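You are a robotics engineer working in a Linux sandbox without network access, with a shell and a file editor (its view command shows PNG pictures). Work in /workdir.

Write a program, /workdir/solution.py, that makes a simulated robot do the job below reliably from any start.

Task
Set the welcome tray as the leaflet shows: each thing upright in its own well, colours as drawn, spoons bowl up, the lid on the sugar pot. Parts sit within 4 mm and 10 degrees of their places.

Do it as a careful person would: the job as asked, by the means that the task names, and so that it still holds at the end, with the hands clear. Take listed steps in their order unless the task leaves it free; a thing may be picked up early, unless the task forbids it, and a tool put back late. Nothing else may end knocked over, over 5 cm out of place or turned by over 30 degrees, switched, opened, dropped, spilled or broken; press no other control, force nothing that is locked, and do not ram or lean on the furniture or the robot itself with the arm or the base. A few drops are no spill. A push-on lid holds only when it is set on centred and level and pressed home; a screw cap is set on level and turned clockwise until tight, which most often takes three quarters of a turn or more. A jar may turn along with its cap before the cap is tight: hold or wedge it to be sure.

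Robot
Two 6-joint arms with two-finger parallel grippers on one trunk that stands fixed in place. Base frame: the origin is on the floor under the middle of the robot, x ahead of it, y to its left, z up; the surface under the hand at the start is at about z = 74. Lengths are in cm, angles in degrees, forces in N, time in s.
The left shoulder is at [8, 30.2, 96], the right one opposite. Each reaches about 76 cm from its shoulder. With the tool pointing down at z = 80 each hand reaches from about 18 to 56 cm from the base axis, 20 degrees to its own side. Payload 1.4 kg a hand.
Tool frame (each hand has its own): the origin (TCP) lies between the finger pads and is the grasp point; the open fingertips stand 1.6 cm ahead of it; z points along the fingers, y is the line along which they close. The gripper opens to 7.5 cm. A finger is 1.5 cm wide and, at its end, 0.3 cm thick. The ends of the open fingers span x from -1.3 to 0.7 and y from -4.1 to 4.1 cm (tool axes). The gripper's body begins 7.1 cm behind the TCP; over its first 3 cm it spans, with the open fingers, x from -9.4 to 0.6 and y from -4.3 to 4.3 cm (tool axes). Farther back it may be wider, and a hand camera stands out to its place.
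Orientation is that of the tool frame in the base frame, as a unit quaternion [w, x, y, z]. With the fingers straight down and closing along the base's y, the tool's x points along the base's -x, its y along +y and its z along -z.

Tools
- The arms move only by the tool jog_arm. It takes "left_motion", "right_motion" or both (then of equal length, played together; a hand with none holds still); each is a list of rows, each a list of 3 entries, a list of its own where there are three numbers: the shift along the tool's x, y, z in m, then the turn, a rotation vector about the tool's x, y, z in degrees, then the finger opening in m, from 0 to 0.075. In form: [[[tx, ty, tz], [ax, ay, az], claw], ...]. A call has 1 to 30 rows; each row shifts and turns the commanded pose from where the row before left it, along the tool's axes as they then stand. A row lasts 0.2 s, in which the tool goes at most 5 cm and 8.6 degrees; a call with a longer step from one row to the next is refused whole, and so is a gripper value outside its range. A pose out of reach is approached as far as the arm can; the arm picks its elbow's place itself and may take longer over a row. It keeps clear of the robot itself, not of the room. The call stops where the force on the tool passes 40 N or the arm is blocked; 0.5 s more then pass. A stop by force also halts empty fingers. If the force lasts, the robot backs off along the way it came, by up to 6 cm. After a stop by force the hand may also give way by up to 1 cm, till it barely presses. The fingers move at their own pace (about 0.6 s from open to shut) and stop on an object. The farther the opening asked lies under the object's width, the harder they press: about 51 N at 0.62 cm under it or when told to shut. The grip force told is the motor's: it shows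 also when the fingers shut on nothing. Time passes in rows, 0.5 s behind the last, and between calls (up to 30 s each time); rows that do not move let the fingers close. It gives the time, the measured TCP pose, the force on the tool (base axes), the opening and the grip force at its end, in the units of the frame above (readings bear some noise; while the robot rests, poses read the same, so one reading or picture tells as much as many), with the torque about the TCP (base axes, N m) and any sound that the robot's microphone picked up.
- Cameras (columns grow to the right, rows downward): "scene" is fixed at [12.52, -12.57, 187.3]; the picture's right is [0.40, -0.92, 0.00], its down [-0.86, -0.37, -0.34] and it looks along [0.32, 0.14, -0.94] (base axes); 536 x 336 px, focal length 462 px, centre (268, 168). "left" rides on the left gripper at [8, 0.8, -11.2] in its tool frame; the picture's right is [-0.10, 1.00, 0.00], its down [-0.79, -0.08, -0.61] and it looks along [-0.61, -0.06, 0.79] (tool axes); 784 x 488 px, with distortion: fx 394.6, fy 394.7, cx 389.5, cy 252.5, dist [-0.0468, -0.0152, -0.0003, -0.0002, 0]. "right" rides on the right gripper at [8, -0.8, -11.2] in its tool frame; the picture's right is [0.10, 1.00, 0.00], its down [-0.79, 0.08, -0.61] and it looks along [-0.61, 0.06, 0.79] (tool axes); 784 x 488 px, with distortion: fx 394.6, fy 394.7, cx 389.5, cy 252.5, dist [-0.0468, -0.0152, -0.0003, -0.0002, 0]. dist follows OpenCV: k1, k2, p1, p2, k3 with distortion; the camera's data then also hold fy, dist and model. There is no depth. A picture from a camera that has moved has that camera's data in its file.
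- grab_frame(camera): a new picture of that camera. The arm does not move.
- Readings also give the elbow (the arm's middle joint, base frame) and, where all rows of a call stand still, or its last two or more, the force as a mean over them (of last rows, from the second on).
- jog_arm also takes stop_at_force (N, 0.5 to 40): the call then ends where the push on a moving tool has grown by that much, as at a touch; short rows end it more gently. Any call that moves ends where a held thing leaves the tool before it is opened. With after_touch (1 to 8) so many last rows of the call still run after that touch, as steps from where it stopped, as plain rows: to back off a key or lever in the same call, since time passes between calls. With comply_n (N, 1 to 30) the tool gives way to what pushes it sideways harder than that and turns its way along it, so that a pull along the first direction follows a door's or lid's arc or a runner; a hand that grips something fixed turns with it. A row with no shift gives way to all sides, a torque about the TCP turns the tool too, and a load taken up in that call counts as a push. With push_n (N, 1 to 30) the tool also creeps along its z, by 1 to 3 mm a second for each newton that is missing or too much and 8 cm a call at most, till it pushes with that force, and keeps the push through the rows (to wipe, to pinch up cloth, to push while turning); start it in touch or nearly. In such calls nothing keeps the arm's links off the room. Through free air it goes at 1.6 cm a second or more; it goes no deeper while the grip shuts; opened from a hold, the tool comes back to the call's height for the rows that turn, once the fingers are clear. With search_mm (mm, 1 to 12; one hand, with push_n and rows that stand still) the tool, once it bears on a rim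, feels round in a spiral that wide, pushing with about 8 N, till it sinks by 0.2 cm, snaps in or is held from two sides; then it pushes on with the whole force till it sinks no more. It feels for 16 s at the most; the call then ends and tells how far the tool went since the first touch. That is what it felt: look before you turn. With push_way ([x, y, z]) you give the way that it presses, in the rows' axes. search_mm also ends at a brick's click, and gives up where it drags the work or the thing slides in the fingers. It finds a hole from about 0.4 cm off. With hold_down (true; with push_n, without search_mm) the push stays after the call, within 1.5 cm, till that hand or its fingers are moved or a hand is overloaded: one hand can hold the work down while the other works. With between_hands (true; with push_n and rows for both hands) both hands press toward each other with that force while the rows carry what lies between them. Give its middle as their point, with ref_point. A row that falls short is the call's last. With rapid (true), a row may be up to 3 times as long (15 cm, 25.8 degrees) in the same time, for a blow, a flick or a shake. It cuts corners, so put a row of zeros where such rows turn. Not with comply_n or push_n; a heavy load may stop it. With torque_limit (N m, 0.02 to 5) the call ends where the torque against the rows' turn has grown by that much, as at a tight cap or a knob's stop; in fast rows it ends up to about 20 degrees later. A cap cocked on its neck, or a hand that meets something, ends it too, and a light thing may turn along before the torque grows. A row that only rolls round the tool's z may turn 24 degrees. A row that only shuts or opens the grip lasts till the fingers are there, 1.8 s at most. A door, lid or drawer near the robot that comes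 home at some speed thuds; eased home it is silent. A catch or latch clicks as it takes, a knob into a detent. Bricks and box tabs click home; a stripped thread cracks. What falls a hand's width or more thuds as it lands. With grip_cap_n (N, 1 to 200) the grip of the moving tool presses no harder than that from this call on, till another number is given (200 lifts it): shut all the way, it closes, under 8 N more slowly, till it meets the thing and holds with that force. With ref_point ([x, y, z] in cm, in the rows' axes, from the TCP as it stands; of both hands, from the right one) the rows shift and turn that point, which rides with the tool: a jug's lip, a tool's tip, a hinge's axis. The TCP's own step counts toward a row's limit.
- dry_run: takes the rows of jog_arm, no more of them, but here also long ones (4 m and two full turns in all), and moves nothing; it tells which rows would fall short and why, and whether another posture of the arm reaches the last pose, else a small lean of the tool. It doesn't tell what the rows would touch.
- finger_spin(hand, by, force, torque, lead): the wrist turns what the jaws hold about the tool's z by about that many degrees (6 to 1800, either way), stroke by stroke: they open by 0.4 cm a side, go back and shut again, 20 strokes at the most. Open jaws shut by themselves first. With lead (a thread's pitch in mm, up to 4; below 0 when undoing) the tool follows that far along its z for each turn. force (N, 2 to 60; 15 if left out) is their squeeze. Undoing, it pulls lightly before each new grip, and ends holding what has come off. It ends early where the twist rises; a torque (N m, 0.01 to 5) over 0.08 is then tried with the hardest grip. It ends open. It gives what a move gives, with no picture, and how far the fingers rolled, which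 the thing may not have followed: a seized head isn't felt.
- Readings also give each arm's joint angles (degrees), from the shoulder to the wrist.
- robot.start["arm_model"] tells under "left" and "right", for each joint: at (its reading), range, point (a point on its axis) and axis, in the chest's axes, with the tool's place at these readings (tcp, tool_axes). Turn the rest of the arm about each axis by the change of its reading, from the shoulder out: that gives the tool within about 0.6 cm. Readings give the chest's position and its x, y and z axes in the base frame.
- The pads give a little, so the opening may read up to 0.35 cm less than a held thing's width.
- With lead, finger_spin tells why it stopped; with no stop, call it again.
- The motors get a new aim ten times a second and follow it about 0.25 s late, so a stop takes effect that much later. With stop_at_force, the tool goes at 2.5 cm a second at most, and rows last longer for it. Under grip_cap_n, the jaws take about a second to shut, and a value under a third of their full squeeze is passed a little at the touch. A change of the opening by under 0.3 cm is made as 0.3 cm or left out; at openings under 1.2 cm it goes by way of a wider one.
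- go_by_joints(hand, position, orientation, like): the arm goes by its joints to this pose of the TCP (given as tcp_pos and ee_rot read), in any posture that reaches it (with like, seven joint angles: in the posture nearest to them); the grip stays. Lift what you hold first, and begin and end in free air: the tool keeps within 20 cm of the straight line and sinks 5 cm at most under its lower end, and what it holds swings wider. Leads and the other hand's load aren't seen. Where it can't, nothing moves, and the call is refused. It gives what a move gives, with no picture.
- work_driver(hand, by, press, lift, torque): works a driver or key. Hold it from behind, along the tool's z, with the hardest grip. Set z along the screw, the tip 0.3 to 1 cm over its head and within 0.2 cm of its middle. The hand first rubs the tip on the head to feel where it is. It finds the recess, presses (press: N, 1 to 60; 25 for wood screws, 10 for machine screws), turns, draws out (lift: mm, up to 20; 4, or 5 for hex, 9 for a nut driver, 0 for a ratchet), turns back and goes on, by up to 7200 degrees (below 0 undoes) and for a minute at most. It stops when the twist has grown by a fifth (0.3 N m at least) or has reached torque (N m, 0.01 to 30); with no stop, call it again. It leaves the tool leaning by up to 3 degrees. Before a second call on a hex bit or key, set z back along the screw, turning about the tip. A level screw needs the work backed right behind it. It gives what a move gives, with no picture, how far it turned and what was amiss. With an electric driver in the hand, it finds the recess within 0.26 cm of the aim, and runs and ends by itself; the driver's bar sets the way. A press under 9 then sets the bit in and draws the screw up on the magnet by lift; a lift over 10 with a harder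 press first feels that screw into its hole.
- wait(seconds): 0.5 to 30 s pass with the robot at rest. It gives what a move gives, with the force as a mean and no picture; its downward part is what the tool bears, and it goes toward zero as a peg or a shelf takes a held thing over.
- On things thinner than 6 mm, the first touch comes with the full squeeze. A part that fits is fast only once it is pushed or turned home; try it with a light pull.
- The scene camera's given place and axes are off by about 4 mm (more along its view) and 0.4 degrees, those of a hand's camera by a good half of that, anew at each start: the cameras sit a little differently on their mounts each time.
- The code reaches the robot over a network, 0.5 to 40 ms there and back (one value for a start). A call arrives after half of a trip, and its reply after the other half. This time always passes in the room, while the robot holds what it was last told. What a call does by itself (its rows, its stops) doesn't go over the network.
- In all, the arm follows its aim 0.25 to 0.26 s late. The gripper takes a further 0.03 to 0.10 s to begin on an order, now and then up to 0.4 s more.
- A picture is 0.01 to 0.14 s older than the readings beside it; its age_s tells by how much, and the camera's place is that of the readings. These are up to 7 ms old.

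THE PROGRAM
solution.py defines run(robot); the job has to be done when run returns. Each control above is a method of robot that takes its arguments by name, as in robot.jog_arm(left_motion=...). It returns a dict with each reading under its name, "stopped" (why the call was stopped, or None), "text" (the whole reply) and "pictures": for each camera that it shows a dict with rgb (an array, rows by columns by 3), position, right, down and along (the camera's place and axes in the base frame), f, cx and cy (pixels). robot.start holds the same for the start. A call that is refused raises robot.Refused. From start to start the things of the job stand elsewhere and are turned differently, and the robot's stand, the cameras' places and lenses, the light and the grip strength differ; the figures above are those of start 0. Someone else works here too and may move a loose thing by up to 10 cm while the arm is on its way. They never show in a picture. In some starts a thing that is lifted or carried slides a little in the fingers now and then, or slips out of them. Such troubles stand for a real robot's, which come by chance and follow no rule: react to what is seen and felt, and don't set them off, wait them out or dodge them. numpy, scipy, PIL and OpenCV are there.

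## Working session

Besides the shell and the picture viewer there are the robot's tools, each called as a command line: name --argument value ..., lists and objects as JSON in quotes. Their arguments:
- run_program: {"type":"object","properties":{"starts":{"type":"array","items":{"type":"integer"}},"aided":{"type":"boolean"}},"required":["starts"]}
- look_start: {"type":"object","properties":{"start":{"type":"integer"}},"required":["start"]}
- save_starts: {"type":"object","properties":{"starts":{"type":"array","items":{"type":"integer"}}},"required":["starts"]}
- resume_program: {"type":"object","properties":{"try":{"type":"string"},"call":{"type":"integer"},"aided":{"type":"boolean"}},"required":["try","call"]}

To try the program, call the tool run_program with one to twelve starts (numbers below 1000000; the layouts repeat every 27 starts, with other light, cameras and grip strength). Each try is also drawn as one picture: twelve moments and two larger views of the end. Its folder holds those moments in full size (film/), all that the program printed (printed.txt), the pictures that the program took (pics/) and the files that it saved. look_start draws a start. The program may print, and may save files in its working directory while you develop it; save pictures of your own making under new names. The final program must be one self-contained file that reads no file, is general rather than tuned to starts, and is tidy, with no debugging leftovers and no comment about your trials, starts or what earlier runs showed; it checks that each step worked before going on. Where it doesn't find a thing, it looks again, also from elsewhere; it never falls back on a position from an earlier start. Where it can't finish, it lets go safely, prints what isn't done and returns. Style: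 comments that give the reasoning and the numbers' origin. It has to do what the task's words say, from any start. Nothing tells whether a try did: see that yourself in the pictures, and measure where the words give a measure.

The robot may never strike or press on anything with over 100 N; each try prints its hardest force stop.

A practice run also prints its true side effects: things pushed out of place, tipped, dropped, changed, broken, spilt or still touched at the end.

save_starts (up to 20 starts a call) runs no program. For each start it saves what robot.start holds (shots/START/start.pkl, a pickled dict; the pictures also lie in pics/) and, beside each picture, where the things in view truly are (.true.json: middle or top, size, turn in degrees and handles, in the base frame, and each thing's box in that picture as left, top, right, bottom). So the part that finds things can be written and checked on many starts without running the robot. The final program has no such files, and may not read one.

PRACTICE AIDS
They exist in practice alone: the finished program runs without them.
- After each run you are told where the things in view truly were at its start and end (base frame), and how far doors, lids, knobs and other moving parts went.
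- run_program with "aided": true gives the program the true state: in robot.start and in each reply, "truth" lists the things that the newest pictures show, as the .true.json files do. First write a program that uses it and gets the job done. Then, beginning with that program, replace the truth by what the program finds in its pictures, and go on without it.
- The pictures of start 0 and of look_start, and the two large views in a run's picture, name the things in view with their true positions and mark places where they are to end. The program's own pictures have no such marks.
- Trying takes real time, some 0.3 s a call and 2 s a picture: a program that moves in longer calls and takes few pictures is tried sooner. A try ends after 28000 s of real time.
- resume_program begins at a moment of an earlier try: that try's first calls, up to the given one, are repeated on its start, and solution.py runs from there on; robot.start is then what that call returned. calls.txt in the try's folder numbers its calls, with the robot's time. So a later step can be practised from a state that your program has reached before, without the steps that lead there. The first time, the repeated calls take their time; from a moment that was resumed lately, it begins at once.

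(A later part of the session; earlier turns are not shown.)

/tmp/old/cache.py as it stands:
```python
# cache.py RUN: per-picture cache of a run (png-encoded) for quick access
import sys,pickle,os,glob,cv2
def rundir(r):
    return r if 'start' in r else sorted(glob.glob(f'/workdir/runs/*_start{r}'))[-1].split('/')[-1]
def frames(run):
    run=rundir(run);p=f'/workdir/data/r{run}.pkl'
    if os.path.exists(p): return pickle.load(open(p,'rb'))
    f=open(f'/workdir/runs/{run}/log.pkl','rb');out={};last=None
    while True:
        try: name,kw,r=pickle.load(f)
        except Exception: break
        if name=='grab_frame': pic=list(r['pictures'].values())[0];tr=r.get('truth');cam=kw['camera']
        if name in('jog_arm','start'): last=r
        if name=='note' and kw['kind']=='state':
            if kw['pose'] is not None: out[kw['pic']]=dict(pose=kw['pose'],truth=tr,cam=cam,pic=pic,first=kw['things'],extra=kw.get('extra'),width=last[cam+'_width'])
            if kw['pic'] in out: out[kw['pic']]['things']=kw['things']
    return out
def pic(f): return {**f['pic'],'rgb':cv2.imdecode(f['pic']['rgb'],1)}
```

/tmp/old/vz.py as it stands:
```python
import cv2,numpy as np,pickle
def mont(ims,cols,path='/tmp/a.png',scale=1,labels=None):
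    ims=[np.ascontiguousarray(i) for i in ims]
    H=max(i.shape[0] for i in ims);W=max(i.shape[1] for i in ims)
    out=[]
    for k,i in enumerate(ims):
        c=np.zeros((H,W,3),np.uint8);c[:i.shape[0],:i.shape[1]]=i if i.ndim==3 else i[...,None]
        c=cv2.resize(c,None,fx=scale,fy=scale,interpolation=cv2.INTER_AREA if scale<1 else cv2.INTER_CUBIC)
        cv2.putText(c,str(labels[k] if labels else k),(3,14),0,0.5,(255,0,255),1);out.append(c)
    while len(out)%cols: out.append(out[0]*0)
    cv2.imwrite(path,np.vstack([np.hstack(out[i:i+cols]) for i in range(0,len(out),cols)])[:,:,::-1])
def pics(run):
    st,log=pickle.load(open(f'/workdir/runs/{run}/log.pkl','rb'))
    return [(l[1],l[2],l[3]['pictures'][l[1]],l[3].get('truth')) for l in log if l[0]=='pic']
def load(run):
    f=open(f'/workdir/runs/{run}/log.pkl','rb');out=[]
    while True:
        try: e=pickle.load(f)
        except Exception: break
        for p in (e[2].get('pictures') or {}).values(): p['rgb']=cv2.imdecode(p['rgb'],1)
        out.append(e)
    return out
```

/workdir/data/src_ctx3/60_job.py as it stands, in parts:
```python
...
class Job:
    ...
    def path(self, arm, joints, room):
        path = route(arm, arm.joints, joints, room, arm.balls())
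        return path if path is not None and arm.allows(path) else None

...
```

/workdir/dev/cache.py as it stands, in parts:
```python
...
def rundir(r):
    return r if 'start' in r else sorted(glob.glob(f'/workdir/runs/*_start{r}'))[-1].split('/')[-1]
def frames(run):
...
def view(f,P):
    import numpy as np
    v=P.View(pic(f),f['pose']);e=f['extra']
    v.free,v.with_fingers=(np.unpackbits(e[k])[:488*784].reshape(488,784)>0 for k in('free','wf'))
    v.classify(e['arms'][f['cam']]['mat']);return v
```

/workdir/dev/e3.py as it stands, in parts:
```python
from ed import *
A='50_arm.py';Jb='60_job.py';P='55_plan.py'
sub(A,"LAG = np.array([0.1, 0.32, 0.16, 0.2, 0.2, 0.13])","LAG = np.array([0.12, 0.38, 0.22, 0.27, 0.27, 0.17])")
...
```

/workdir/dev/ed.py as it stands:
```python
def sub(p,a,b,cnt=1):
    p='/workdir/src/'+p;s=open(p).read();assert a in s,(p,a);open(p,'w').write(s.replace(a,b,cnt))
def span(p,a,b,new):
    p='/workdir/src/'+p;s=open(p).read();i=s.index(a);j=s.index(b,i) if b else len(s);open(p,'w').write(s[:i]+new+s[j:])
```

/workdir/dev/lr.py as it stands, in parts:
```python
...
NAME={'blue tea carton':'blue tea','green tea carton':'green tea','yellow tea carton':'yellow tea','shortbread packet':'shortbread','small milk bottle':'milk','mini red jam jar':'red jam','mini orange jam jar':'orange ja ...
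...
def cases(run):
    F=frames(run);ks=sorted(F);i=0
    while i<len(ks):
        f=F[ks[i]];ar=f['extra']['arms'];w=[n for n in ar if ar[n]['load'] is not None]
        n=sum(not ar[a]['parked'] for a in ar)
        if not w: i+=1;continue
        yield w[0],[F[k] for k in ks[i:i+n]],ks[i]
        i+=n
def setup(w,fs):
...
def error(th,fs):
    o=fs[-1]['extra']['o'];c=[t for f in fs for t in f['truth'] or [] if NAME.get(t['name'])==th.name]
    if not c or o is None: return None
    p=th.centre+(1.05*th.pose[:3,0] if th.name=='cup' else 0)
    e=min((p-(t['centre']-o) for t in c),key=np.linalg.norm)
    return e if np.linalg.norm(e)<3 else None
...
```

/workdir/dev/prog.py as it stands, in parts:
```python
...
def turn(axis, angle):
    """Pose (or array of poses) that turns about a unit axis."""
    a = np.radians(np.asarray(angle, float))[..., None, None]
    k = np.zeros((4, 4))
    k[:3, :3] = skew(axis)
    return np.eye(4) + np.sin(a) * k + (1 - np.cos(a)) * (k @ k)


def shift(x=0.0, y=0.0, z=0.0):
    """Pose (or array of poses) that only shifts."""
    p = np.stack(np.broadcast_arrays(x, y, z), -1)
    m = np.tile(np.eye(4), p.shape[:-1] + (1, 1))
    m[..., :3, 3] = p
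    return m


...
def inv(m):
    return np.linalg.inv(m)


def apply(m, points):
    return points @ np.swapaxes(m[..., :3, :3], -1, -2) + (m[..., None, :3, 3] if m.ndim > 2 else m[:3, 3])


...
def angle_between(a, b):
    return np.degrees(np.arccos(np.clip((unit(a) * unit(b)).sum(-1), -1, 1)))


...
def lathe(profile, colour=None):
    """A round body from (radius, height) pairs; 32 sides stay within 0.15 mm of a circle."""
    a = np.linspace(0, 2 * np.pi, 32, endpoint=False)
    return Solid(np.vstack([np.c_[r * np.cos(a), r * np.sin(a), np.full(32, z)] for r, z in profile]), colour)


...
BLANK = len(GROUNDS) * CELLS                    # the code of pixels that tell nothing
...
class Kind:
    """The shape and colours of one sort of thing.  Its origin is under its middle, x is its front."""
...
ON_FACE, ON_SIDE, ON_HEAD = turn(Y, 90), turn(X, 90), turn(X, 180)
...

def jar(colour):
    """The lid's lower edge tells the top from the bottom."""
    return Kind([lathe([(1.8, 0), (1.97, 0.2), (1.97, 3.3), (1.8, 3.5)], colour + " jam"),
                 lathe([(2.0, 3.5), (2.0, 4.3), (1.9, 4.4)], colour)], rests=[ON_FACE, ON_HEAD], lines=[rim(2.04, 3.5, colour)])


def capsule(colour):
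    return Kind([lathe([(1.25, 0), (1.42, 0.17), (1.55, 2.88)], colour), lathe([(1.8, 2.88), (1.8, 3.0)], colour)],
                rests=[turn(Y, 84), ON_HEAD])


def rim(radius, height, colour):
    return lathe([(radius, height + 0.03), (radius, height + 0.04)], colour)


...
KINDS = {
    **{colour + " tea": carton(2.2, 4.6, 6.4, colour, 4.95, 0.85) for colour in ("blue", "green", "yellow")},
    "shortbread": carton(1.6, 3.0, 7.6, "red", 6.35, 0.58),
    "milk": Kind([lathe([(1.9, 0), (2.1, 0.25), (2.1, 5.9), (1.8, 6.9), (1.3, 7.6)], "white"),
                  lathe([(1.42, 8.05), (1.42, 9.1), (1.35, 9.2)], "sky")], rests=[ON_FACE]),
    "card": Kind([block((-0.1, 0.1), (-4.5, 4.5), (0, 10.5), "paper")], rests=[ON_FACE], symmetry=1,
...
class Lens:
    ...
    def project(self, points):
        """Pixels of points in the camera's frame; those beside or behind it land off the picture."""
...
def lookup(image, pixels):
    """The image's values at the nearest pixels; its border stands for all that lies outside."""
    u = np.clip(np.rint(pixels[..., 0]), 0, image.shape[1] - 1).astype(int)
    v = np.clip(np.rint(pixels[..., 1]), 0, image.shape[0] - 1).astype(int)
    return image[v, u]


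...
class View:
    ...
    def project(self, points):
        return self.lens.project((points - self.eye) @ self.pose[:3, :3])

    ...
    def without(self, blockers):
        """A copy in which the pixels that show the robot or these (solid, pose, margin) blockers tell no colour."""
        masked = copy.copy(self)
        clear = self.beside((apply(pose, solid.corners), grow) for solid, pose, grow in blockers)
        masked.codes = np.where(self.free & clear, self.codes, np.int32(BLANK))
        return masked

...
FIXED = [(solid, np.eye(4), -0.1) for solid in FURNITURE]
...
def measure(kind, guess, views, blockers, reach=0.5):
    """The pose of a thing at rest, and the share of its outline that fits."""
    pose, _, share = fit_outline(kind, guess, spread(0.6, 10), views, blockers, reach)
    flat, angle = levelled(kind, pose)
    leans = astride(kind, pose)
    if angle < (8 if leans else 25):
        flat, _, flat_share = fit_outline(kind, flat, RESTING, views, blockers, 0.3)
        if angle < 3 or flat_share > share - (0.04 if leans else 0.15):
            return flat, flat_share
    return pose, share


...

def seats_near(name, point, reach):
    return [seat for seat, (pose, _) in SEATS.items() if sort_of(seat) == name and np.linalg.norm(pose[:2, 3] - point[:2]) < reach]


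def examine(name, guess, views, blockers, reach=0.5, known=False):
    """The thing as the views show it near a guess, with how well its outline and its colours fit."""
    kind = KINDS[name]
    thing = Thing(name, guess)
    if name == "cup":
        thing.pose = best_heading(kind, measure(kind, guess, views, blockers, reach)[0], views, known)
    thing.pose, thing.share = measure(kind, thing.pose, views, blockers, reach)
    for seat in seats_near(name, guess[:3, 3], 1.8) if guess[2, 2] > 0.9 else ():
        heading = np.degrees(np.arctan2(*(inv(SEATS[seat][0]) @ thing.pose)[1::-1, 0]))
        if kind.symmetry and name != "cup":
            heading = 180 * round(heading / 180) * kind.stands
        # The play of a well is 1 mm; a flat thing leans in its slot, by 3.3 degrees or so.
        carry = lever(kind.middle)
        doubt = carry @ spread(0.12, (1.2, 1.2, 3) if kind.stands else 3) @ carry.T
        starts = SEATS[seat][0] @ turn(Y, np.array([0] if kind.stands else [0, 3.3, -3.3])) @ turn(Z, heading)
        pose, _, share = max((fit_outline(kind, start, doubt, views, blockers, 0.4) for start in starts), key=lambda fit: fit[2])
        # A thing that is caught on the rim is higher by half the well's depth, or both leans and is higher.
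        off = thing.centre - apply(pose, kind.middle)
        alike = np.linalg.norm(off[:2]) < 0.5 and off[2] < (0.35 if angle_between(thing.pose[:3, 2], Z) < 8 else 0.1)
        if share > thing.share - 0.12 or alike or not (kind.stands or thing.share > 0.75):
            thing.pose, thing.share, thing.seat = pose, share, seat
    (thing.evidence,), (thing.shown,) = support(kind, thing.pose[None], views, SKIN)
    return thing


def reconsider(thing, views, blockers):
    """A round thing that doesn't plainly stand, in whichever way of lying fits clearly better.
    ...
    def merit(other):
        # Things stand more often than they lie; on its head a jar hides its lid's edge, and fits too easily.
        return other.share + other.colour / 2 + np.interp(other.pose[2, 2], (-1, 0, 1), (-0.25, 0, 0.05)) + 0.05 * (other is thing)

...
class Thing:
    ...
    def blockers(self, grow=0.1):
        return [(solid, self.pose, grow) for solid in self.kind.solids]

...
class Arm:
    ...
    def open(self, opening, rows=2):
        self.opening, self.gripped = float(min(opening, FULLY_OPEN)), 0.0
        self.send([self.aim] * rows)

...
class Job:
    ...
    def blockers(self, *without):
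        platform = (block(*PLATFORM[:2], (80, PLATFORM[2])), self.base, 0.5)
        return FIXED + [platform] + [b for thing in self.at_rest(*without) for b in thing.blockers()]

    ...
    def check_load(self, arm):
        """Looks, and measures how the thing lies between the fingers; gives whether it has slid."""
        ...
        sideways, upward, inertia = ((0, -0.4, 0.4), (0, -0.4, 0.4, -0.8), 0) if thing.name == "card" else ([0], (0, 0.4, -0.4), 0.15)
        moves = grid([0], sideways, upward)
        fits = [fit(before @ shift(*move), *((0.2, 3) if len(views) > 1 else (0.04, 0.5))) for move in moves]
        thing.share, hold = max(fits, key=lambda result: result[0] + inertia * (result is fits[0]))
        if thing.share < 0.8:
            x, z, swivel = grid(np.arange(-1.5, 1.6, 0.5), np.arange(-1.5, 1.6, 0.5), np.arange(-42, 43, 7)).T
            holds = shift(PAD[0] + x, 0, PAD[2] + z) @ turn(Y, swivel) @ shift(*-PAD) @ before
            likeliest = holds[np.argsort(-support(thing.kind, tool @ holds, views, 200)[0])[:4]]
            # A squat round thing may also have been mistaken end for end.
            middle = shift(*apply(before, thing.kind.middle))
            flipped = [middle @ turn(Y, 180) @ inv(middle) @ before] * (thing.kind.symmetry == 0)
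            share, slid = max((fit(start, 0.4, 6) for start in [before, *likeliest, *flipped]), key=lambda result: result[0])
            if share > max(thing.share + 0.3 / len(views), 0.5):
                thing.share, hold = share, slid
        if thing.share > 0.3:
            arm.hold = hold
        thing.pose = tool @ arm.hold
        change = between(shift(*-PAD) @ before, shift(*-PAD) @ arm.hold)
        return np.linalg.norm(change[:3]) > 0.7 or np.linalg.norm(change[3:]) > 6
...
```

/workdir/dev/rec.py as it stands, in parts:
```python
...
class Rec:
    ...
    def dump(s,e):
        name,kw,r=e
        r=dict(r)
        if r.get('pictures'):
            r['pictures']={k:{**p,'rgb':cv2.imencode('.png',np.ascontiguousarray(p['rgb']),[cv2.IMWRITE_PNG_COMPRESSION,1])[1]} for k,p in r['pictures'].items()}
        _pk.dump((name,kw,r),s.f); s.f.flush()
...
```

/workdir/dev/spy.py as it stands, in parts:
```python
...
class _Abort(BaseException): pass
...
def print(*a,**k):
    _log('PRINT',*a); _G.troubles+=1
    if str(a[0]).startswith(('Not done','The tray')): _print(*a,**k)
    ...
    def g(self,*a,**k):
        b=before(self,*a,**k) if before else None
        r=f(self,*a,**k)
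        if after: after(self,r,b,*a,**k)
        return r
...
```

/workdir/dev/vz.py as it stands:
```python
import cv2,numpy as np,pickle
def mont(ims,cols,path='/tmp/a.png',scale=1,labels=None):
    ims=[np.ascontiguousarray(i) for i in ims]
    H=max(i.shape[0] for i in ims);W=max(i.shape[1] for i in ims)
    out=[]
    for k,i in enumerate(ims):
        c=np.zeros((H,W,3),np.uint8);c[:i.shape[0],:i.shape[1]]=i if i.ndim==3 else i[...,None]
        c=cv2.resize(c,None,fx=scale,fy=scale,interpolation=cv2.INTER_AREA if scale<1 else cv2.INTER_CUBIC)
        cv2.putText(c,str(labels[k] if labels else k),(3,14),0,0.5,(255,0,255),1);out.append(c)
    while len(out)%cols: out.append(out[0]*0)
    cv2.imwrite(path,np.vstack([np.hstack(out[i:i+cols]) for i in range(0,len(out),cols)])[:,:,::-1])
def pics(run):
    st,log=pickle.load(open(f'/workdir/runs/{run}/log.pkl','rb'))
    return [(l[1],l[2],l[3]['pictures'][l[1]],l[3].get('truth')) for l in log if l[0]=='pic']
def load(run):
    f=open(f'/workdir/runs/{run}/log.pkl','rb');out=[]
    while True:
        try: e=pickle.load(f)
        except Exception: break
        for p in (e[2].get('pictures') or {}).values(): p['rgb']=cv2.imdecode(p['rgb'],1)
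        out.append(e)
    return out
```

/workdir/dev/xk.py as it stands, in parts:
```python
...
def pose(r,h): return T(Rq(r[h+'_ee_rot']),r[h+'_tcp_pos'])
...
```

View /tmp/a.png

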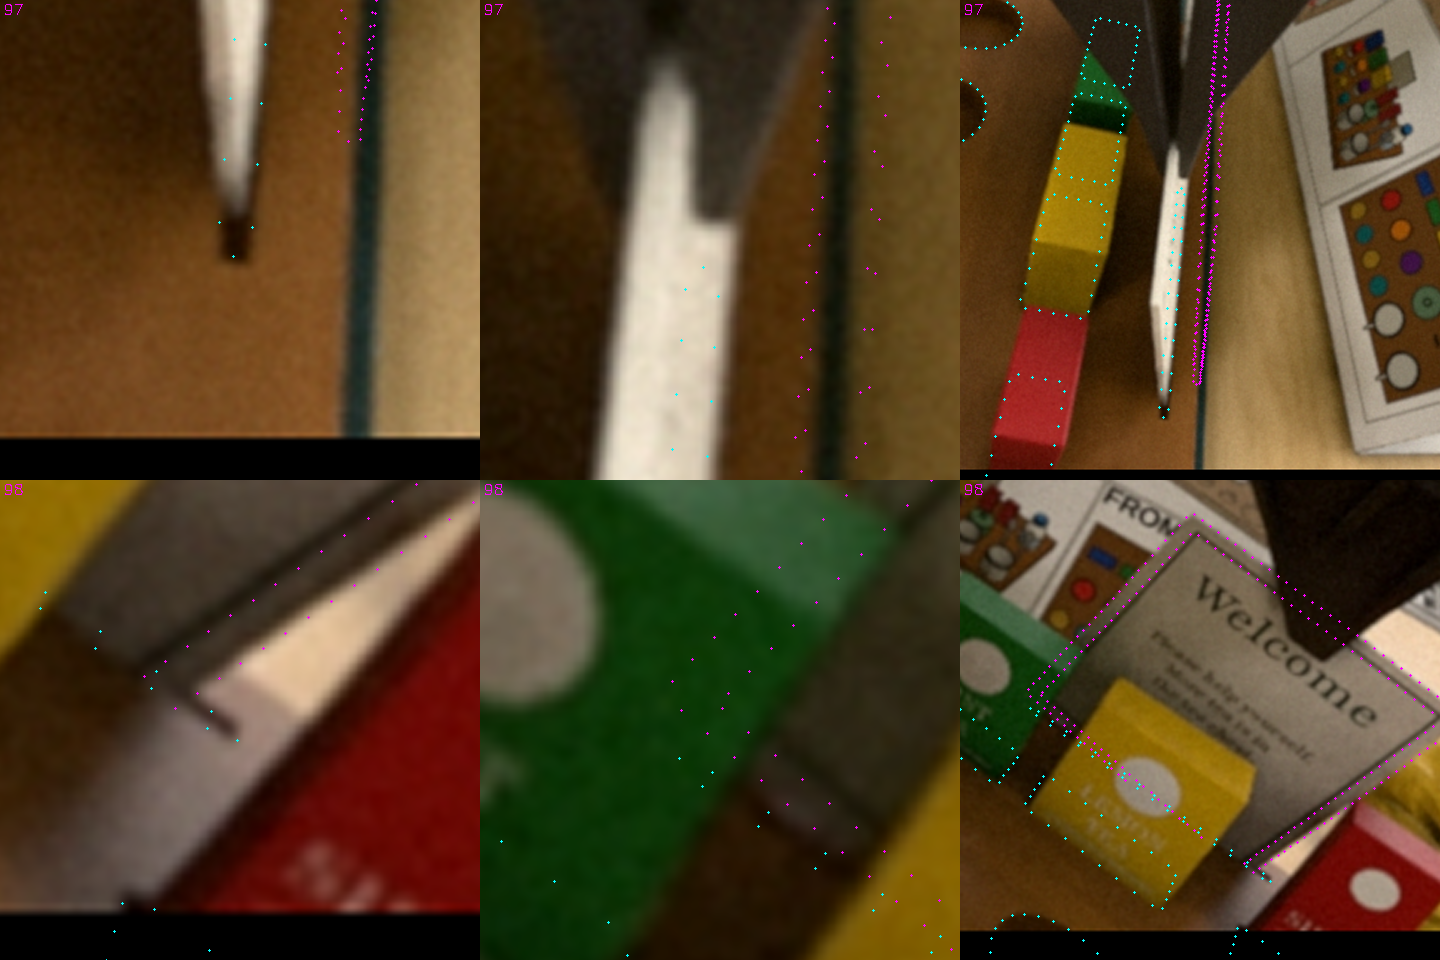

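```bash
cd /workdir/runs; grep -n "pot\|lid" 034_start17/log.txt | tail -22 | cut -c1-150 | sed 's/  */ /g'; awk '$1>=393 && $1<=470' 034_start15/log.txt | grep -v pic | cut -c1-170 | sed 's/  */ /g'
```

```text
991:1276 glide [ 0.07 0.04 -0.33] miss [-0.08 0.02 0.02] 0.1 [-7.43 -5.79 77.67]
992:1277 glide [ 0.08 -0.02 -0.77] miss [ 0. 0.02 -0.07] 0.2 [-7.35 -5.79 76.83]
993:1278 glide [-0. -0.02 -1. ] miss [ 0.04 -0.02 0.3 ] 0.2 [-7.3 -5.81 76.14]
994:1279 glide [-0.04 0.02 -0.5 ] miss [-0.03 0.1 0.46] 0.1 [-7.38 -5.69 76.1 ]
999:1284 glide [ 0. -0. 3.] miss [0.23 0.05 0.06] 0.7 
1009:1298 glide [ 0.06 -0.14 -0.62] miss [-0.02 0.04 0.01] 0.3 
1010:1299 glide [ 0.02 0.02 -3.14] miss [-0.08 -0.02 -0.05] 0.1 
1011:1300 glide [ 0.08 0.04 -0.75] miss [-0.05 -0.06 0.01] 0.2 
1013:1302 glide [0. 0. 3.] miss [-0.38 0.05 -0.26] 0.8 [-21.82 -23.57 77.94]
1019:1309 glide [ 0.11 0.24 -0.81] miss [-0.08 -0.11 -0. ] 0.7 [ -7.48 -14.08 78.4 ]
1020:1310 glide [ 0.08 0.11 -0.5 ] miss [-0.06 -0.07 -0.08] 0.2 [ -7.43 -14.06 77.82]
1021:1311 glide [ 0.06 0.07 -0.17] miss [-0.04 -0.05 -0.09] 0.2 [ -7.41 -14.05 77.57]
1022:1312 glide [ 0.04 0.05 -0.66] miss [0.06 0.02 0.17] 0.0 [ -7.29 -13.98 77.07]
1023:1313 glide [-0.06 -0.02 -0.5 ] miss [0.04 0. 0.15] 0.1 [ -7.32 -14. 76.72]
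1024:1314 glide [-0.04 -0. -1. ] miss [ 0.06 -0.01 0.77] 0.5 [ -7.26 -14.05 76.49]
1025:1315 glide [-0.06 0.01 -0.5 ] miss [ 0.06 -0.03 0.5 ] 0.5 [ -7.26 -14.07 76.49]
1030:1320 glide [-0.02 -0.01 3. ] miss [0.27 0.16 0.09] 0.4 
1047:1337 confirm lid True lid c0.67 s0.92 d0.05 [-0.12 -5.4 80.95] 
1113:1466 confirm lid True lid c0.82 s0.95 d0.02 [-0.11 -5.39 80.95] 
1179:1594 confirm lid True lid c0.70 s0.98 d0.05 [-0.09 -5.41 80.91] 
1185:1594 confirm pot False pot c-0.35 s0.00 d0.11 [-0.1 -5.32 78.23] 
1189:1596 PRINT Not done: card, pot
 393 ===== red jam cpu 119
 397 PICK red jam left [-16.28 9.98 77.4 ] lean -0 w4.0 site [0. 0. 3.3] [-48. 31. 20. 39. -1. -63.]
 400 confirm red jam True c0.44 s0.87 d0.15 err[0. 0.03 0.15] tilt 8/0
 400 confirm teal capsule True c0.58 s0.85 d0.01 err[-0.05 0.03 -0. ] tilt 0/0
 403 confirm red jam True c0.49 s0.81 d0.32 err[ 0.23 0.06 -0.07] tilt 14/0
 403 confirm teal capsule True c0.68 s0.76 d0.02 err[-0.05 0.01 -0. ] tilt 0/0
 404 glide [ 0.05 0.28 -0.4 ] miss [-0.04 0.03 -0.13] 0.2 
 405 glide [ 0.05 -0.08 -2.21] miss [ 0.03 -0.05 -0.04] 0.4 
 406 glide [-0.02 0.04 -0.76] miss [0.02 0. 0.04] 0.2 
 407 shut (20.0,) 3.89 17.5
 408 glide [0. 0. 3.] miss [-0.11 0.18 -0.33] 0.7 [-15.66 10.41 77.86]
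 412 witness dist 35 angle 91 slant 58 cpu 1.4
 412 PUT [-0.75 14.2 76. ] 1.4 lean -0 [-39. 44. -3. 50. -0. 81.]
 414 load s0.66 w3.86 dh [-0.19 -0.01 -0.02 -0.37 -0.47 0.01] foot [-1.12 13.98 79.36] err[-0.17 -0.27 0.46] tilt 1/11
 415 glide [ 0.38 0.18 -0.96] miss [-0.05 -0.06 0. ] 0.2 [-0.8 14.12 78.41]
 416 glide [ 0.05 0.06 -0.5 ] miss [-0.06 -0.02 0.05] 0.2 [-0.81 14.16 77.96]
 417 glide [ 0.06 0.02 -0.3 ] miss [ 0. -0.03 0.01] 0.2 [-0.75 14.15 77.67]
 418 glide [-0. 0.03 -0.76] miss [-0.02 -0.06 0.65] 0.2 [-0.76 14.13 77.55]
 419 glide [ 0.02 0.06 -0.5 ] miss [-0.02 -0.06 0.51] 0.2 [-0.77 14.12 77.56]
 420 stir 0.35 [-0.72 14.14 77.5 ]
 421 glide [-0.04 0.06 -0.5 ] miss [ 0.01 -0.08 0.53] 0.1 [-0.74 14.12 77.53]
 422 glide [0. 0. 1.67] miss [-0.03 0.02 -0.35] 0.3 [-0.8 14.16 78.85]
 424 load s0.68 w3.86 dh [-0.05 0.01 -0. -0.36 -0.41 0.05] foot [-0.84 14.1 78.83] err[-0.18 -0.35 0.43] tilt 1/12
 425 glide [ 0.07 0.07 -0.42] miss [-0.08 -0. -0.05] 0.5 [-0.86 14.19 78.35]
 426 glide [ 0.08 0. -0.45] miss [ 0.08 0.02 -0.01] 0.4 [-0.66 14.23 77.89]
 427 glide [-0.08 -0.02 -0.24] miss [0.05 0.05 0.01] 0.3 [-0.68 14.25 77.66]
 428 glide [-0.05 -0.05 -0.76] miss [0.05 0. 0.66] 0.3 [-0.68 14.2 77.56]
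 429 glide [-0.05 -0. -0.5 ] miss [ 0.04 -0. 0.53] 0.3 [-0.69 14.2 77.59]
 430 stir 0.39999999999999997 [-0.67 14.21 77.58]
 431 glide [-0.07 0. -0.5 ] miss [0.08 0.03 0.5 ] 0.2 [-0.66 14.23 77.58]
 432 glide [0. 0. 1.62] miss [-0.17 0.14 -0.43] 0.3 [-0.84 14.39 78.77]
 434 load s0.68 w3.86 dh [-0. 0.01 -0.02 -0.03 -0.12 0.03] foot [-0.89 14.41 78.78] err[-0.24 -0.36 0.48] tilt 0/13
 435 glide [ 0.14 -0.21 -0.38] miss [ 0. 0.05 -0.03] 0.2 [-0.75 14.26 78.37]
 436 glide [-0. -0.05 -0.47] miss [ 0.05 -0.01 0.01] 0.2 [-0.7 14.2 77.91]
 437 glide [-0.05 0.01 -0.26] miss [ 0.07 -0.01 0.01] 0.2 [-0.67 14.2 77.66]
 438 glide [-0.07 0.01 -0.76] miss [ 0.08 -0.05 0.68] 0.2 [-0.66 14.15 77.58]
 439 glide [-0.08 0.05 -0.5 ] miss [ 0.09 -0.03 0.5 ] 0.2 [-0.65 14.17 77.58]
 440 stir 0.44999999999999996 [-0.69 14.09 77.52]
 441 glide [-0.05 0.11 -0.5 ] miss [ 0.09 -0.07 0.52] 0.4 [-0.64 14.13 77.54]
 442 glide [0. 0. 1.66] miss [-0.05 0.1 -0.33] 0.3 [-0.71 14.23 78.87]
 444 load s0.73 w3.86 dh [ 0.02 0.01 -0.02 -0.31 0.26 0.08] foot [-0.76 14.25 78.88] err[-0.14 -0.32 0.48] tilt 1/13
 445 glide [ 0.05 -0.04 -0.48] miss [-0.04 -0.01 0.07] 0.3 [-0.78 14.19 78.47]
 446 glide [ 0.04 0.01 -0.57] miss [-0.11 0.04 -0.07] 0.1 [-0.86 14.23 77.83]
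 447 glide [ 0.11 -0.04 -0.18] miss [0.04 0.02 0.03] 0.2 [-0.71 14.23 77.68]
 448 glide [-0.04 -0.02 -0.78] miss [ 0.07 -0.1 0.66] 0.3 [-0.66 14.1 77.56]
 449 glide [-0.07 0.1 -0.5 ] miss [ 0.09 -0.06 0.51] 0.3 [-0.65 14.13 77.57]
 450 stir 0.5 [-0.67 13.95 77.46]
 451 glide [-0.07 0.23 -0.5 ] miss [ 0.08 -0.22 0.5 ] 0.3 [-0.66 13.96 77.46]
 452 glide [0. 0. 1.74] miss [ 0.05 -0.02 -0.34] 0.5 [-0.64 13.96 78.86]
 454 load s0.70 w3.86 dh [-0.04 -0. 0.06 -0.12 0.04 -0.03] foot [-0.75 13.91 78.8 ] err[-0.2 -0.35 0.4 ] tilt 0/12
 455 glide [-0. 0.27 -0.4 ] miss [ 0.04 0.02 -0.03] 0.3 [-0.72 14.23 78.37]
 456 glide [-0.04 -0.02 -0.47] miss [-0.01 -0.01 0.06] 0.2 [-0.77 14.19 77.96]
 457 glide [ 0.01 0.01 -0.31] miss [ 0.06 -0.05 0.14] 0.1 [-0.69 14.14 77.79]
 458 glide [-0.06 0.05 -0.89] miss [ 0.06 -0.1 0.64] 0.3 [-0.67 14.11 77.54]
 459 glide [-0.06 0.1 -0.5 ] miss [ 0.08 -0.06 0.51] 0.3 [-0.65 14.14 77.55]
 460 stir 0.55 [-0.68 14.12 77.53]
 461 glide [-0.05 0.07 -0.5 ] miss [ 0.06 -0.07 0.49] 0.4 [-0.67 14.13 77.52]
 462 glide [0. 0. 1.68] miss [ 0.06 -0.08 -0.24] 0.1 [-0.6 14.04 78.96]
 462 DOWN False [ 0.15 -0.16 2.96]
 462 PRINT the red jam does not go down there
 468 witness dist 44 angle 39 slant 73 cpu 1.6
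 468 PUT [-7.6 35.6 75.2] 0 lean -1 [ 4. 22. 36. 32. -2. -57.]
 470 load s0.58 w3.86 dh [-0.06 -0. 0.1 0.04 -0.04 0.01] foot [-7.42 35.54 77.23] err[0.21 0.56 0.33] tilt 0/13
```

```bash
cd /workdir/dev; export OMP_NUM_THREADS=1; awk '$1>=393 && $1<=425' ../runs/034_start15/log.txt | grep pic; cat lr.py; cat at.py
```

```text
 400   pic 95 left 255/0.86 d0.02,0.06
 403   pic 96 left 146/0.80 d0.04,0.06
 413   pic 97 right 199/0.86 d0.02,0.03
 414   pic 98 left 145/0.91 d0.07,0.04
 423   pic 99 right 211/0.91 d0.01,0.01
 424   pic 100 left 134/0.91 d0.04,0.05
# replay of check_load: lr.py RUN... ; prints those with a big error
import sys,time,pickle,numpy as np
import prog as P
from cache import frames,view,rundir
np.set_printoptions(precision=2,suppress=True,linewidth=200)
NAME={'blue tea carton':'blue tea','green tea carton':'green tea','yellow tea carton':'yellow tea','shortbread packet':'shortbread','small milk bottle':'milk','mini red jam jar':'red jam','mini orange jam jar':'orange jam','mini purple jam jar':'purple jam','gold coffee capsule':'gold capsule','teal coffee capsule':'teal capsule','blue rimmed cup':'cup','coffee spoon':'spoon','green sugar pot':'pot','sugar pot lid':'lid','welcome card':'card'}
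class A:
    fingers=P.Arm.fingers
def cases(run):
    F=frames(run);ks=sorted(F);i=0
    while i<len(ks):
        f=F[ks[i]];ar=f['extra']['arms'];w=[n for n in ar if ar[n]['load'] is not None]
        n=sum(not ar[a]['parked'] for a in ar)
        if not w: i+=1;continue
        yield w[0],[F[k] for k in ks[i:i+n]],ks[i]
        i+=n
def setup(w,fs):
    e=fs[-1]['extra'];J=P.Job.__new__(P.Job);J.base=e['base'];J.things=[P.Thing(*t) for t in fs[-1]['first']];J.arms=[]
    for n in('right','left'):
        a=A();a.__dict__.update(e['arms'][n]);a.name=n
        if a.load is not None: a.load=J.things[a.load]
        J.arms.append(a)
    J.arms[0].other,J.arms[1].other=J.arms[::-1]
    V=[view(f,P) for f in fs];J.look_on=lambda:V
    return J,next(a for a in J.arms if a.name==w)
def error(th,fs):
    o=fs[-1]['extra']['o'];c=[t for f in fs for t in f['truth'] or [] if NAME.get(t['name'])==th.name]
    if not c or o is None: return None
    p=th.centre+(1.05*th.pose[:3,0] if th.name=='cup' else 0)
    e=min((p-(t['centre']-o) for t in c),key=np.linalg.norm)
    return e if np.linalg.norm(e)<3 else None
if __name__=='__main__':
    E=[];T=0
    for run in sys.argv[1:]:
        for w,fs,k in cases(run):
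            J,a=setup(w,fs);b=a.hold;t=time.process_time();slid=J.check_load(a);T+=time.process_time()-t
            e=error(a.load,fs)
            if e is None: continue
            E.append(e)
            if np.linalg.norm(e)>0.27: print(run,k,a.load.name,len(fs),f's{a.load.share:.2f}',e,'slid' if slid else '')
    E=np.array(E);print(len(E),'rms',np.sqrt((E**2).mean(0)),'cpu',T/len(E))
# reconsider on approach views
import sys,time,re,numpy as np
import prog as P
from prog import *
from cache import frames,view,rundir
from lr import NAME
np.set_printoptions(precision=2,suppress=True,linewidth=200)
f=lambda t:f"s{t.share:.2f} c{t.colour:.2f} t{angle_between(t.pose[:3,2],Z):.0f} h{np.degrees(np.arctan2(t.pose[1,2],t.pose[0,2])):.0f}"
for run in sys.argv[1:]:
    F=frames(run);L=open(f'/workdir/runs/{rundir(run)}/log.txt').read()
    for m in re.finditer(r'PICK (.*?) (left|right) \[(.*?)\](.*?)(?= shut|PRINT)',L,re.S):
        if KINDS[m[1]].symmetry: continue
        ks=[int(k) for k in re.findall(r'pic (\d+)',m[4])][:2];fs=[F[k] for k in ks]
        if not fs: continue
        T=[Thing(*t) for t in fs[0]['first']];c=np.array(m[3].split(),float);th=min((t for t in T if t.name==m[1]),key=lambda t:np.linalg.norm(t.centre-c))
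        o=fs[0]['extra']['o'];tr=[t for g in fs for t in g['truth'] if NAME.get(t['name'])==th.name and np.linalg.norm(t['centre']-o-th.centre)<2]
        bl=[b for t in T if t is not th for b in t.blockers()];V=[view(g,P).without(bl) for g in fs]
        a=examine(th.name,th.pose,V,bl+FIXED,.7);t0=time.process_time();b=reconsider(a,V,bl+FIXED);t0=time.process_time()-t0
        if t0>.05: print(ks[0],th.name,'true',tr[0]['tilt'] if tr else '?',f(a),'->',f(b) if b is not a else '=',f'{t0:.1f}s',flush=True)
```

```bash
cd /workdir/dev; export OMP_NUM_THREADS=1; python ov.py 034_start15 -95:red -96:red -98:red 95:red 96:red 98:red
```

```text
(no output)
```

View /tmp/a.png

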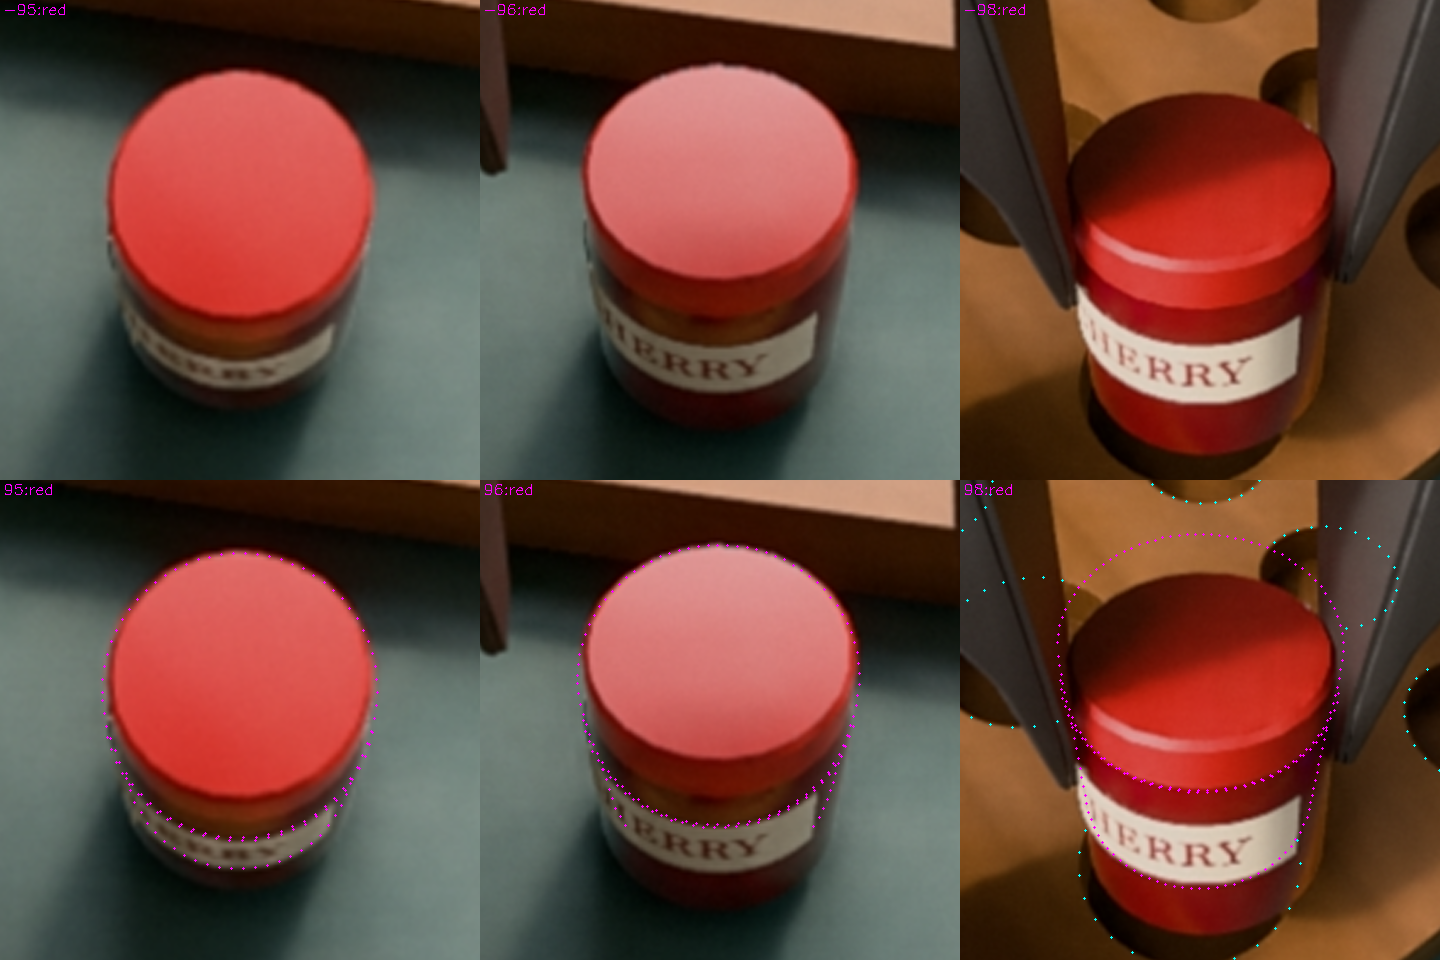

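```bash
cd /workdir/dev; export OMP_NUM_THREADS=1; cat > jb.py <<'E'
# jar benchmark at rest (approach views) and in the hand
import sys,time,re,pickle,os,numpy as np
import prog as P
from prog import *
from cache import frames,view,rundir
import lr
from lr import NAME
np.set_printoptions(precision=2,suppress=True,linewidth=200)
RUNS='033_start0 033_start12 033_start14 033_start26 034_start15 034_start17 034_start18 034_start7'.split()
def load():
    if os.path.exists('/tmp/jb.pkl'): return pickle.load(open('/tmp/jb.pkl','rb'))
    A=[];H=[]
    for run in RUNS:
        F=frames(run);L=open(f'/workdir/runs/{rundir(run)}/log.txt').read();n=0
        for m in re.finditer(r'PICK (.*?) (left|right) \[(.*?)\](.*?)(?= shut|PRINT)',L,re.S):
            if 'jam' not in m[1]: continue
            n+=1
            if n>5: break
            ks=[int(k) for k in re.findall(r'pic (\d+)',m[4])][:2]
            if ks: A.append((run,ks,m[1],np.array(m[3].split(),float),[F[k] for k in ks]))
        n=0
        for w,fs,k in lr.cases(run):
            e=fs[-1]['extra']['arms'][w];nm,pose,_=fs[-1]['first'][e['load']]
            if 'jam' in nm and (e['tool']@e['hold'])[2,2]>0.9 and (n:=n+1)<12: H.append((run,w,fs,k))
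    pickle.dump((A,H),open('/tmp/jb.pkl','wb'));return A,H
A,H=load()
def rest():
    E=[]
    for run,ks,name,c,fs in A:
        T=[Thing(*t) for t in fs[0]['first']];th=min((t for t in T if t.name==name),key=lambda t:np.linalg.norm(t.centre-c))
        o=fs[0]['extra']['o'];tr=[t for g in fs for t in g['truth'] if NAME.get(t['name'])==th.name and np.linalg.norm(t['centre']-o-th.centre)<2]
        if not tr: continue
        bl=[b for t in T if t is not th for b in t.blockers()];V=[view(g,P).without(bl) for g in fs]
        for n in(1,2):
            a=reconsider(examine(th.name,th.pose,V[:n],bl+FIXED,.7),V[:n],bl+FIXED);th.pose=a.pose
        e=a.centre-(tr[0]['centre']-o);t=angle_between(a.pose[:3,2],Z);E.append([*e,a.share])
        if np.linalg.norm(e)>.25 or abs(t-tr[0]['tilt'])>4 or t>45: print('  ',run,ks,name,e,f"t{t:.0f}/{tr[0]['tilt']} h{np.degrees(np.arctan2(a.pose[1,2],a.pose[0,2])):.0f} s{a.share:.2f}")
    E=np.array(E);print('rest',len(E),np.sqrt((E**2).mean(0)),E[:,3].min())
def held():
    E=[]
    for run,w,fs,k in H:
        J,a=lr.setup(w,fs);slid=J.check_load(a);e=lr.error(a.load,fs)
        if e is None: continue
        E.append([*e,a.load.share])
        if np.linalg.norm(e)>.27 or slid: print('  ',run,k,a.load.name,f's{a.load.share:.2f}',e,'slid'*int(slid))
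    E=np.array(E);print('held',len(E),np.median(abs(E),0),np.sqrt((E**2).mean(0)))
if __name__=='__main__':
    for lines in eval(sys.argv[1]):
        print('##',lines)
        for c in('red','orange','purple'):
            k=KINDS[c+' jam'];k.outlined=[*k.solids,*[rim(*l,c) for l in lines]]
        rest();held()
E
cat > /tmp/e1.py <<'E'
from ed import *
sub('40_things.py','''if angle < 3 or flat_share > share - (0.04 if leans else 0.15):''','''if angle < 3 or flat_share > share - (0.04 if leans else 0.4):''')
sub('60_job.py','''            # A squat round thing may also have been mistaken end for end.
            middle = shift(*apply(before, thing.kind.middle))
            flipped = [middle @ turn(Y, 180) @ inv(middle) @ before] * (thing.kind.symmetry == 0)''','''            # A capsule may also have been mistaken end for end.
            middle = shift(*apply(before, thing.kind.middle))
            flipped = [middle @ turn(Y, 180) @ inv(middle) @ before] * ("capsule" in thing.name)''')
E
cat ed.py; PYTHONPATH=.:$PYTHONPATH python /tmp/e1.py; python build.py; time python jb.py "[[],[(1.9,4.37)],[(2.04,3.5)]]"
```

```text
def sub(p,a,b,cnt=1):
    p='/workdir/src/'+p;s=open(p).read();assert a in s,(p,a);open(p,'w').write(s.replace(a,b,cnt))
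def span(p,a,b,new):
    p='/workdir/src/'+p;s=open(p).read();i=s.index(a);j=s.index(b,i) if b else len(s);open(p,'w').write(s[:i]+new+s[j:])
## []
   033_start12 [119, 120] purple jam [-0.18  0.22 -0.  ] t90/90 h-86 s0.75
   033_start12 [125, 126] purple jam [0.17 0.03 0.02] t180/0 h-139 s0.81
   034_start17 [182, 183] red jam [ 0.07  0.22 -0.01] t90/90 h-90 s0.79
   034_start17 [188, 189] red jam [-0.15  0.02 -0.  ] t90/90 h88 s0.91
   034_start17 [204, 205] purple jam [-0.    0.05 -0.02] t180/0 h127 s0.85
rest 31 [0.09 0.08 0.01 0.75] 0.49720969796180725
   033_start12 139 purple jam s0.69 [ 0.05  0.07 -0.43] 
   034_start15 97 red jam s0.67 [-0.19 -0.28  0.46] 
   034_start15 99 red jam s0.64 [-0.18 -0.35  0.42] 
   034_start15 101 red jam s0.66 [-0.24 -0.36  0.46] 
   034_start15 103 red jam s0.66 [-0.14 -0.33  0.47] 
   034_start15 105 red jam s0.70 [-0.19 -0.35  0.4 ] 
   034_start15 107 red jam s0.66 [ 0.18  0.37 -0.19] slid
   034_start15 113 red jam s0.70 [-0.27 -0.35 -0.64] 
   034_start15 115 red jam s0.72 [-0.2  -0.29 -0.65] 
   034_start15 125 orange jam s0.71 [-0.22 -0.12  0.33] 
held 60 [0.05 0.06 0.04 0.79] [0.1  0.14 0.19 0.79]
## [(1.9, 4.37)]
   033_start12 [119, 120] purple jam [-0.18  0.22 -0.  ] t90/90 h-86 s0.75
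   033_start12 [125, 126] purple jam [0.17 0.03 0.02] t180/0 h-139 s0.81
   034_start17 [182, 183] red jam [ 0.07  0.22 -0.01] t90/90 h-90 s0.79
   034_start17 [188, 189] red jam [-0.15  0.02 -0.  ] t90/90 h88 s0.91
   034_start17 [204, 205] purple jam [-0.    0.05 -0.02] t180/0 h127 s0.85
rest 31 [0.09 0.08 0.01 0.75] 0.49720969796180725
   033_start12 139 purple jam s0.69 [ 0.05  0.07 -0.43] 
   034_start15 97 red jam s0.67 [-0.19 -0.28  0.46] 
   034_start15 99 red jam s0.64 [-0.18 -0.35  0.42] 
   034_start15 101 red jam s0.66 [-0.24 -0.36  0.46] 
   034_start15 103 red jam s0.66 [-0.14 -0.33  0.47] 
   034_start15 105 red jam s0.70 [-0.19 -0.35  0.4 ] 
   034_start15 107 red jam s0.66 [ 0.18  0.37 -0.19] slid
   034_start15 113 red jam s0.70 [-0.27 -0.35 -0.64] 
   034_start15 115 red jam s0.72 [-0.2  -0.29 -0.65] 
   034_start15 125 orange jam s0.71 [-0.22 -0.12  0.33] 
held 60 [0.05 0.06 0.04 0.79] [0.1  0.14 0.19 0.79]
## [(2.04, 3.5)]
   033_start12 [119, 120] purple jam [-0.19  0.21 -0.  ] t90/90 h95 s0.72
   033_start12 [125, 126] purple jam [0.19 0.01 0.02] t180/0 h-145 s0.83
   034_start17 [182, 183] red jam [0.07 0.24 0.01] t90/90 h90 s0.71
   034_start17 [188, 189] red jam [-0.15  0.02 -0.01] t90/90 h88 s0.90
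rest 31 [0.09 0.09 0.01 0.68] 0.5313073992729187
   033_start12 113 orange jam s0.71 [ 0.04 -0.12 -0.26] 
   033_start12 139 purple jam s0.70 [ 0.06  0.08 -0.43] 
   034_start15 97 red jam s0.64 [-0.17 -0.27  0.46] 
   034_start15 99 red jam s0.68 [-0.18 -0.35  0.43] 
   034_start15 101 red jam s0.68 [-0.24 -0.36  0.47] 
   034_start15 103 red jam s0.72 [-0.14 -0.32  0.48] 
   034_start15 105 red jam s0.70 [-0.2  -0.35  0.4 ] 
   034_start15 107 red jam s0.57 [0.22 0.56 0.34] 
   034_start15 113 red jam s0.71 [-0.26 -0.36 -0.63] 
   034_start15 115 red jam s0.69 [-0.2  -0.29 -0.65] 
   034_start15 121 orange jam s0.70 [-0.17 -0.16  0.16] 
   034_start15 123 orange jam s0.77 [-0.29 -0.25  0.34] 
   034_start15 125 orange jam s0.69 [-0.22 -0.12  0.33] 
   034_start7 187 orange jam s0.85 [-0.19 -0.12 -0.34] 
held 60 [0.05 0.06 0.04 0.73] [0.11 0.15 0.21 0.74]
real	2m45.874s
user	2m42.957s
sys	0m1.926s
```

```bash
cd /workdir/dev; export OMP_NUM_THREADS=1; cat > /tmp/e1.py <<'E'
from ed import *
span('25_kinds.py','def jar(colour):','def capsule','''def jar(colour):
    return Kind([lathe([(1.8, 0), (1.97, 0.2), (1.97, 3.3), (1.8, 3.5)], colour + " jam"),
                 lathe([(2.0, 3.5), (2.0, 4.3), (1.9, 4.4)], colour)], rests=[ON_FACE])


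''')
sub('40_things.py','''def seats_near(''','''def end_for_end(kind, pose):
    return pose @ shift(*kind.middle) @ turn(Y, 180) @ shift(*-kind.middle)


def lid_contrast(pose, views):
    """At how many more places round a lying jar its lid is brighter than its foot than the other way round."""
    ring = apply(turn(Z, np.arange(0, 360, 10)), 2 * X)
    ends = apply(pose, np.array([ring + 3.95 * Z, ring + 0.45 * Z]))
    votes = 0
    for view in views:
        pixels = view.project(ends)
        seen = (angle_between(ring @ pose[:3, :3].T, view.eye - ends[0]) < 60) & (lookup(view.codes, pixels) != BLANK).all(0)
        lid, foot = lookup(view.rgb.max(-1), pixels).astype(float)
        votes += np.sign(lid - foot)[seen].sum()
    return votes


def seats_near(''')
sub('40_things.py','''    thing.pose, thing.share = measure(kind, thing.pose, views, blockers, reach)
    for seat''','''    thing.pose, thing.share = measure(kind, thing.pose, views, blockers, reach)
    if "jam" in name and thing.pose[2, 2] < 0.7 and lid_contrast(thing.pose, views) < 0:
        thing.pose, thing.share = measure(kind, end_for_end(kind, thing.pose), views, blockers, reach)
    for seat''')
sub('40_things.py','''        # Things stand more often than they lie; on its head a jar hides its lid's edge, and fits too easily.
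''','''        # Things stand more often than they lie, and seldom on their heads.
''')
sub('60_job.py','''            middle = shift(*apply(before, thing.kind.middle))
            flipped = [middle @ turn(Y, 180) @ inv(middle) @ before] * ("capsule" in thing.name)''','''            flipped = [end_for_end(thing.kind, before)] * ("capsule" in thing.name)''')
E
PYTHONPATH=.:$PYTHONPATH python /tmp/e1.py; python build.py; grep -n "def lookup" -A10 prog.py; grep -n "def apply" -A6 prog.py
sed -i 's|s{a.share:.2f}")$|s{a.share:.2f}",[lid_contrast(a.pose,[v]) for v in V])|' jb.py; time python jb.py "[[],[(1.9,4.4)]]"
```

```text
608:def lookup(image, pixels):
609-    """The image's values at the nearest pixels; its border stands for all that lies outside."""
610-    u = np.clip(np.rint(pixels[..., 0]), 0, image.shape[1] - 1).astype(int)
611-    v = np.clip(np.rint(pixels[..., 1]), 0, image.shape[0] - 1).astype(int)
612-    return image[v, u]
613-
614-
615-def sample(image, pixels):
616-    """The image's values, interpolated, on a two-dimensional array of pixel positions."""
617-    return cv2.remap(image, pixels.astype(np.float32), None, cv2.INTER_LINEAR, borderMode=cv2.BORDER_REPLICATE)
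618-
56:def apply(m, points):
57-    return points @ np.swapaxes(m[..., :3, :3], -1, -2) + (m[..., None, :3, 3] if m.ndim > 2 else m[:3, 3])
58-
59-
60-def unit(v):
61-    return v / (np.linalg.norm(v, axis=-1, keepdims=True) + 1e-12)
62-
## []
   033_start12 [119, 120] purple jam [-0.19  0.21 -0.  ] t90/90 h95 s0.67 [np.float64(288.0), np.float64(72.0)]
   033_start12 [125, 126] purple jam [-0.    0.18 -0.2 ] t90/0 h-48 s0.29 [np.float64(0.0), np.float64(0.0)]
   034_start17 [182, 183] red jam [0.08 0.18 0.01] t90/90 h90 s0.73 [np.float64(396.0), np.float64(360.0)]
   034_start17 [188, 189] red jam [-0.15  0.02 -0.  ] t90/90 h88 s0.91 [np.float64(324.0), np.float64(72.0)]
rest 31 [0.09 0.08 0.04 0.72] 0.28911712765693665
   033_start12 139 purple jam s0.69 [ 0.05  0.07 -0.43] 
   034_start15 97 red jam s0.67 [-0.19 -0.28  0.46] 
   034_start15 99 red jam s0.64 [-0.18 -0.35  0.42] 
   034_start15 101 red jam s0.66 [-0.24 -0.36  0.46] 
   034_start15 103 red jam s0.66 [-0.14 -0.33  0.47] 
   034_start15 105 red jam s0.70 [-0.19 -0.35  0.4 ] 
   034_start15 107 red jam s0.66 [ 0.18  0.37 -0.19] slid
   034_start15 113 red jam s0.70 [-0.27 -0.35 -0.64] 
   034_start15 115 red jam s0.72 [-0.2  -0.29 -0.65] 
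   034_start15 125 orange jam s0.71 [-0.22 -0.12  0.33] 
held 60 [0.05 0.06 0.04 0.79] [0.1  0.14 0.19 0.79]
## [(1.9, 4.4)]
   033_start12 [119, 120] purple jam [-0.19  0.19 -0.01] t90/90 h95 s0.71 [np.float64(180.0), np.float64(108.0)]
   033_start12 [125, 126] purple jam [ 0.28 -0.16  0.01] t0/0 h-30 s0.71 [np.float64(0.0), np.float64(360.0)]
   034_start17 [182, 183] red jam [ 0.08  0.14 -0.  ] t90/90 h89 s0.71 [np.float64(288.0), np.float64(360.0)]
   034_start17 [188, 189] red jam [-0.14  0.01 -0.  ] t90/90 h88 s0.92 [np.float64(324.0), np.float64(180.0)]
rest 31 [0.1  0.08 0.01 0.73] 0.5187330842018127
   034_start15 97 red jam s0.62 [-0.2  -0.3   0.43] 
   034_start15 99 red jam s0.61 [-0.18 -0.35  0.42] 
   034_start15 101 red jam s0.60 [-0.24 -0.35  0.46] 
   034_start15 103 red jam s0.64 [-0.14 -0.33  0.47] 
   034_start15 105 red jam s0.61 [-0.19 -0.35  0.4 ] 
   034_start15 107 red jam s0.46 [0.19 0.57 0.34] 
   034_start15 113 red jam s0.57 [-0.26 -0.32 -0.6 ] 
   034_start15 115 red jam s0.56 [-0.2  -0.27 -0.64] 
   034_start15 125 orange jam s0.67 [-0.24 -0.12  0.34] 
held 60 [0.04 0.05 0.05 0.77] [0.1  0.15 0.19 0.76]
real	2m17.577s
user	2m14.653s
sys	0m1.958s
```

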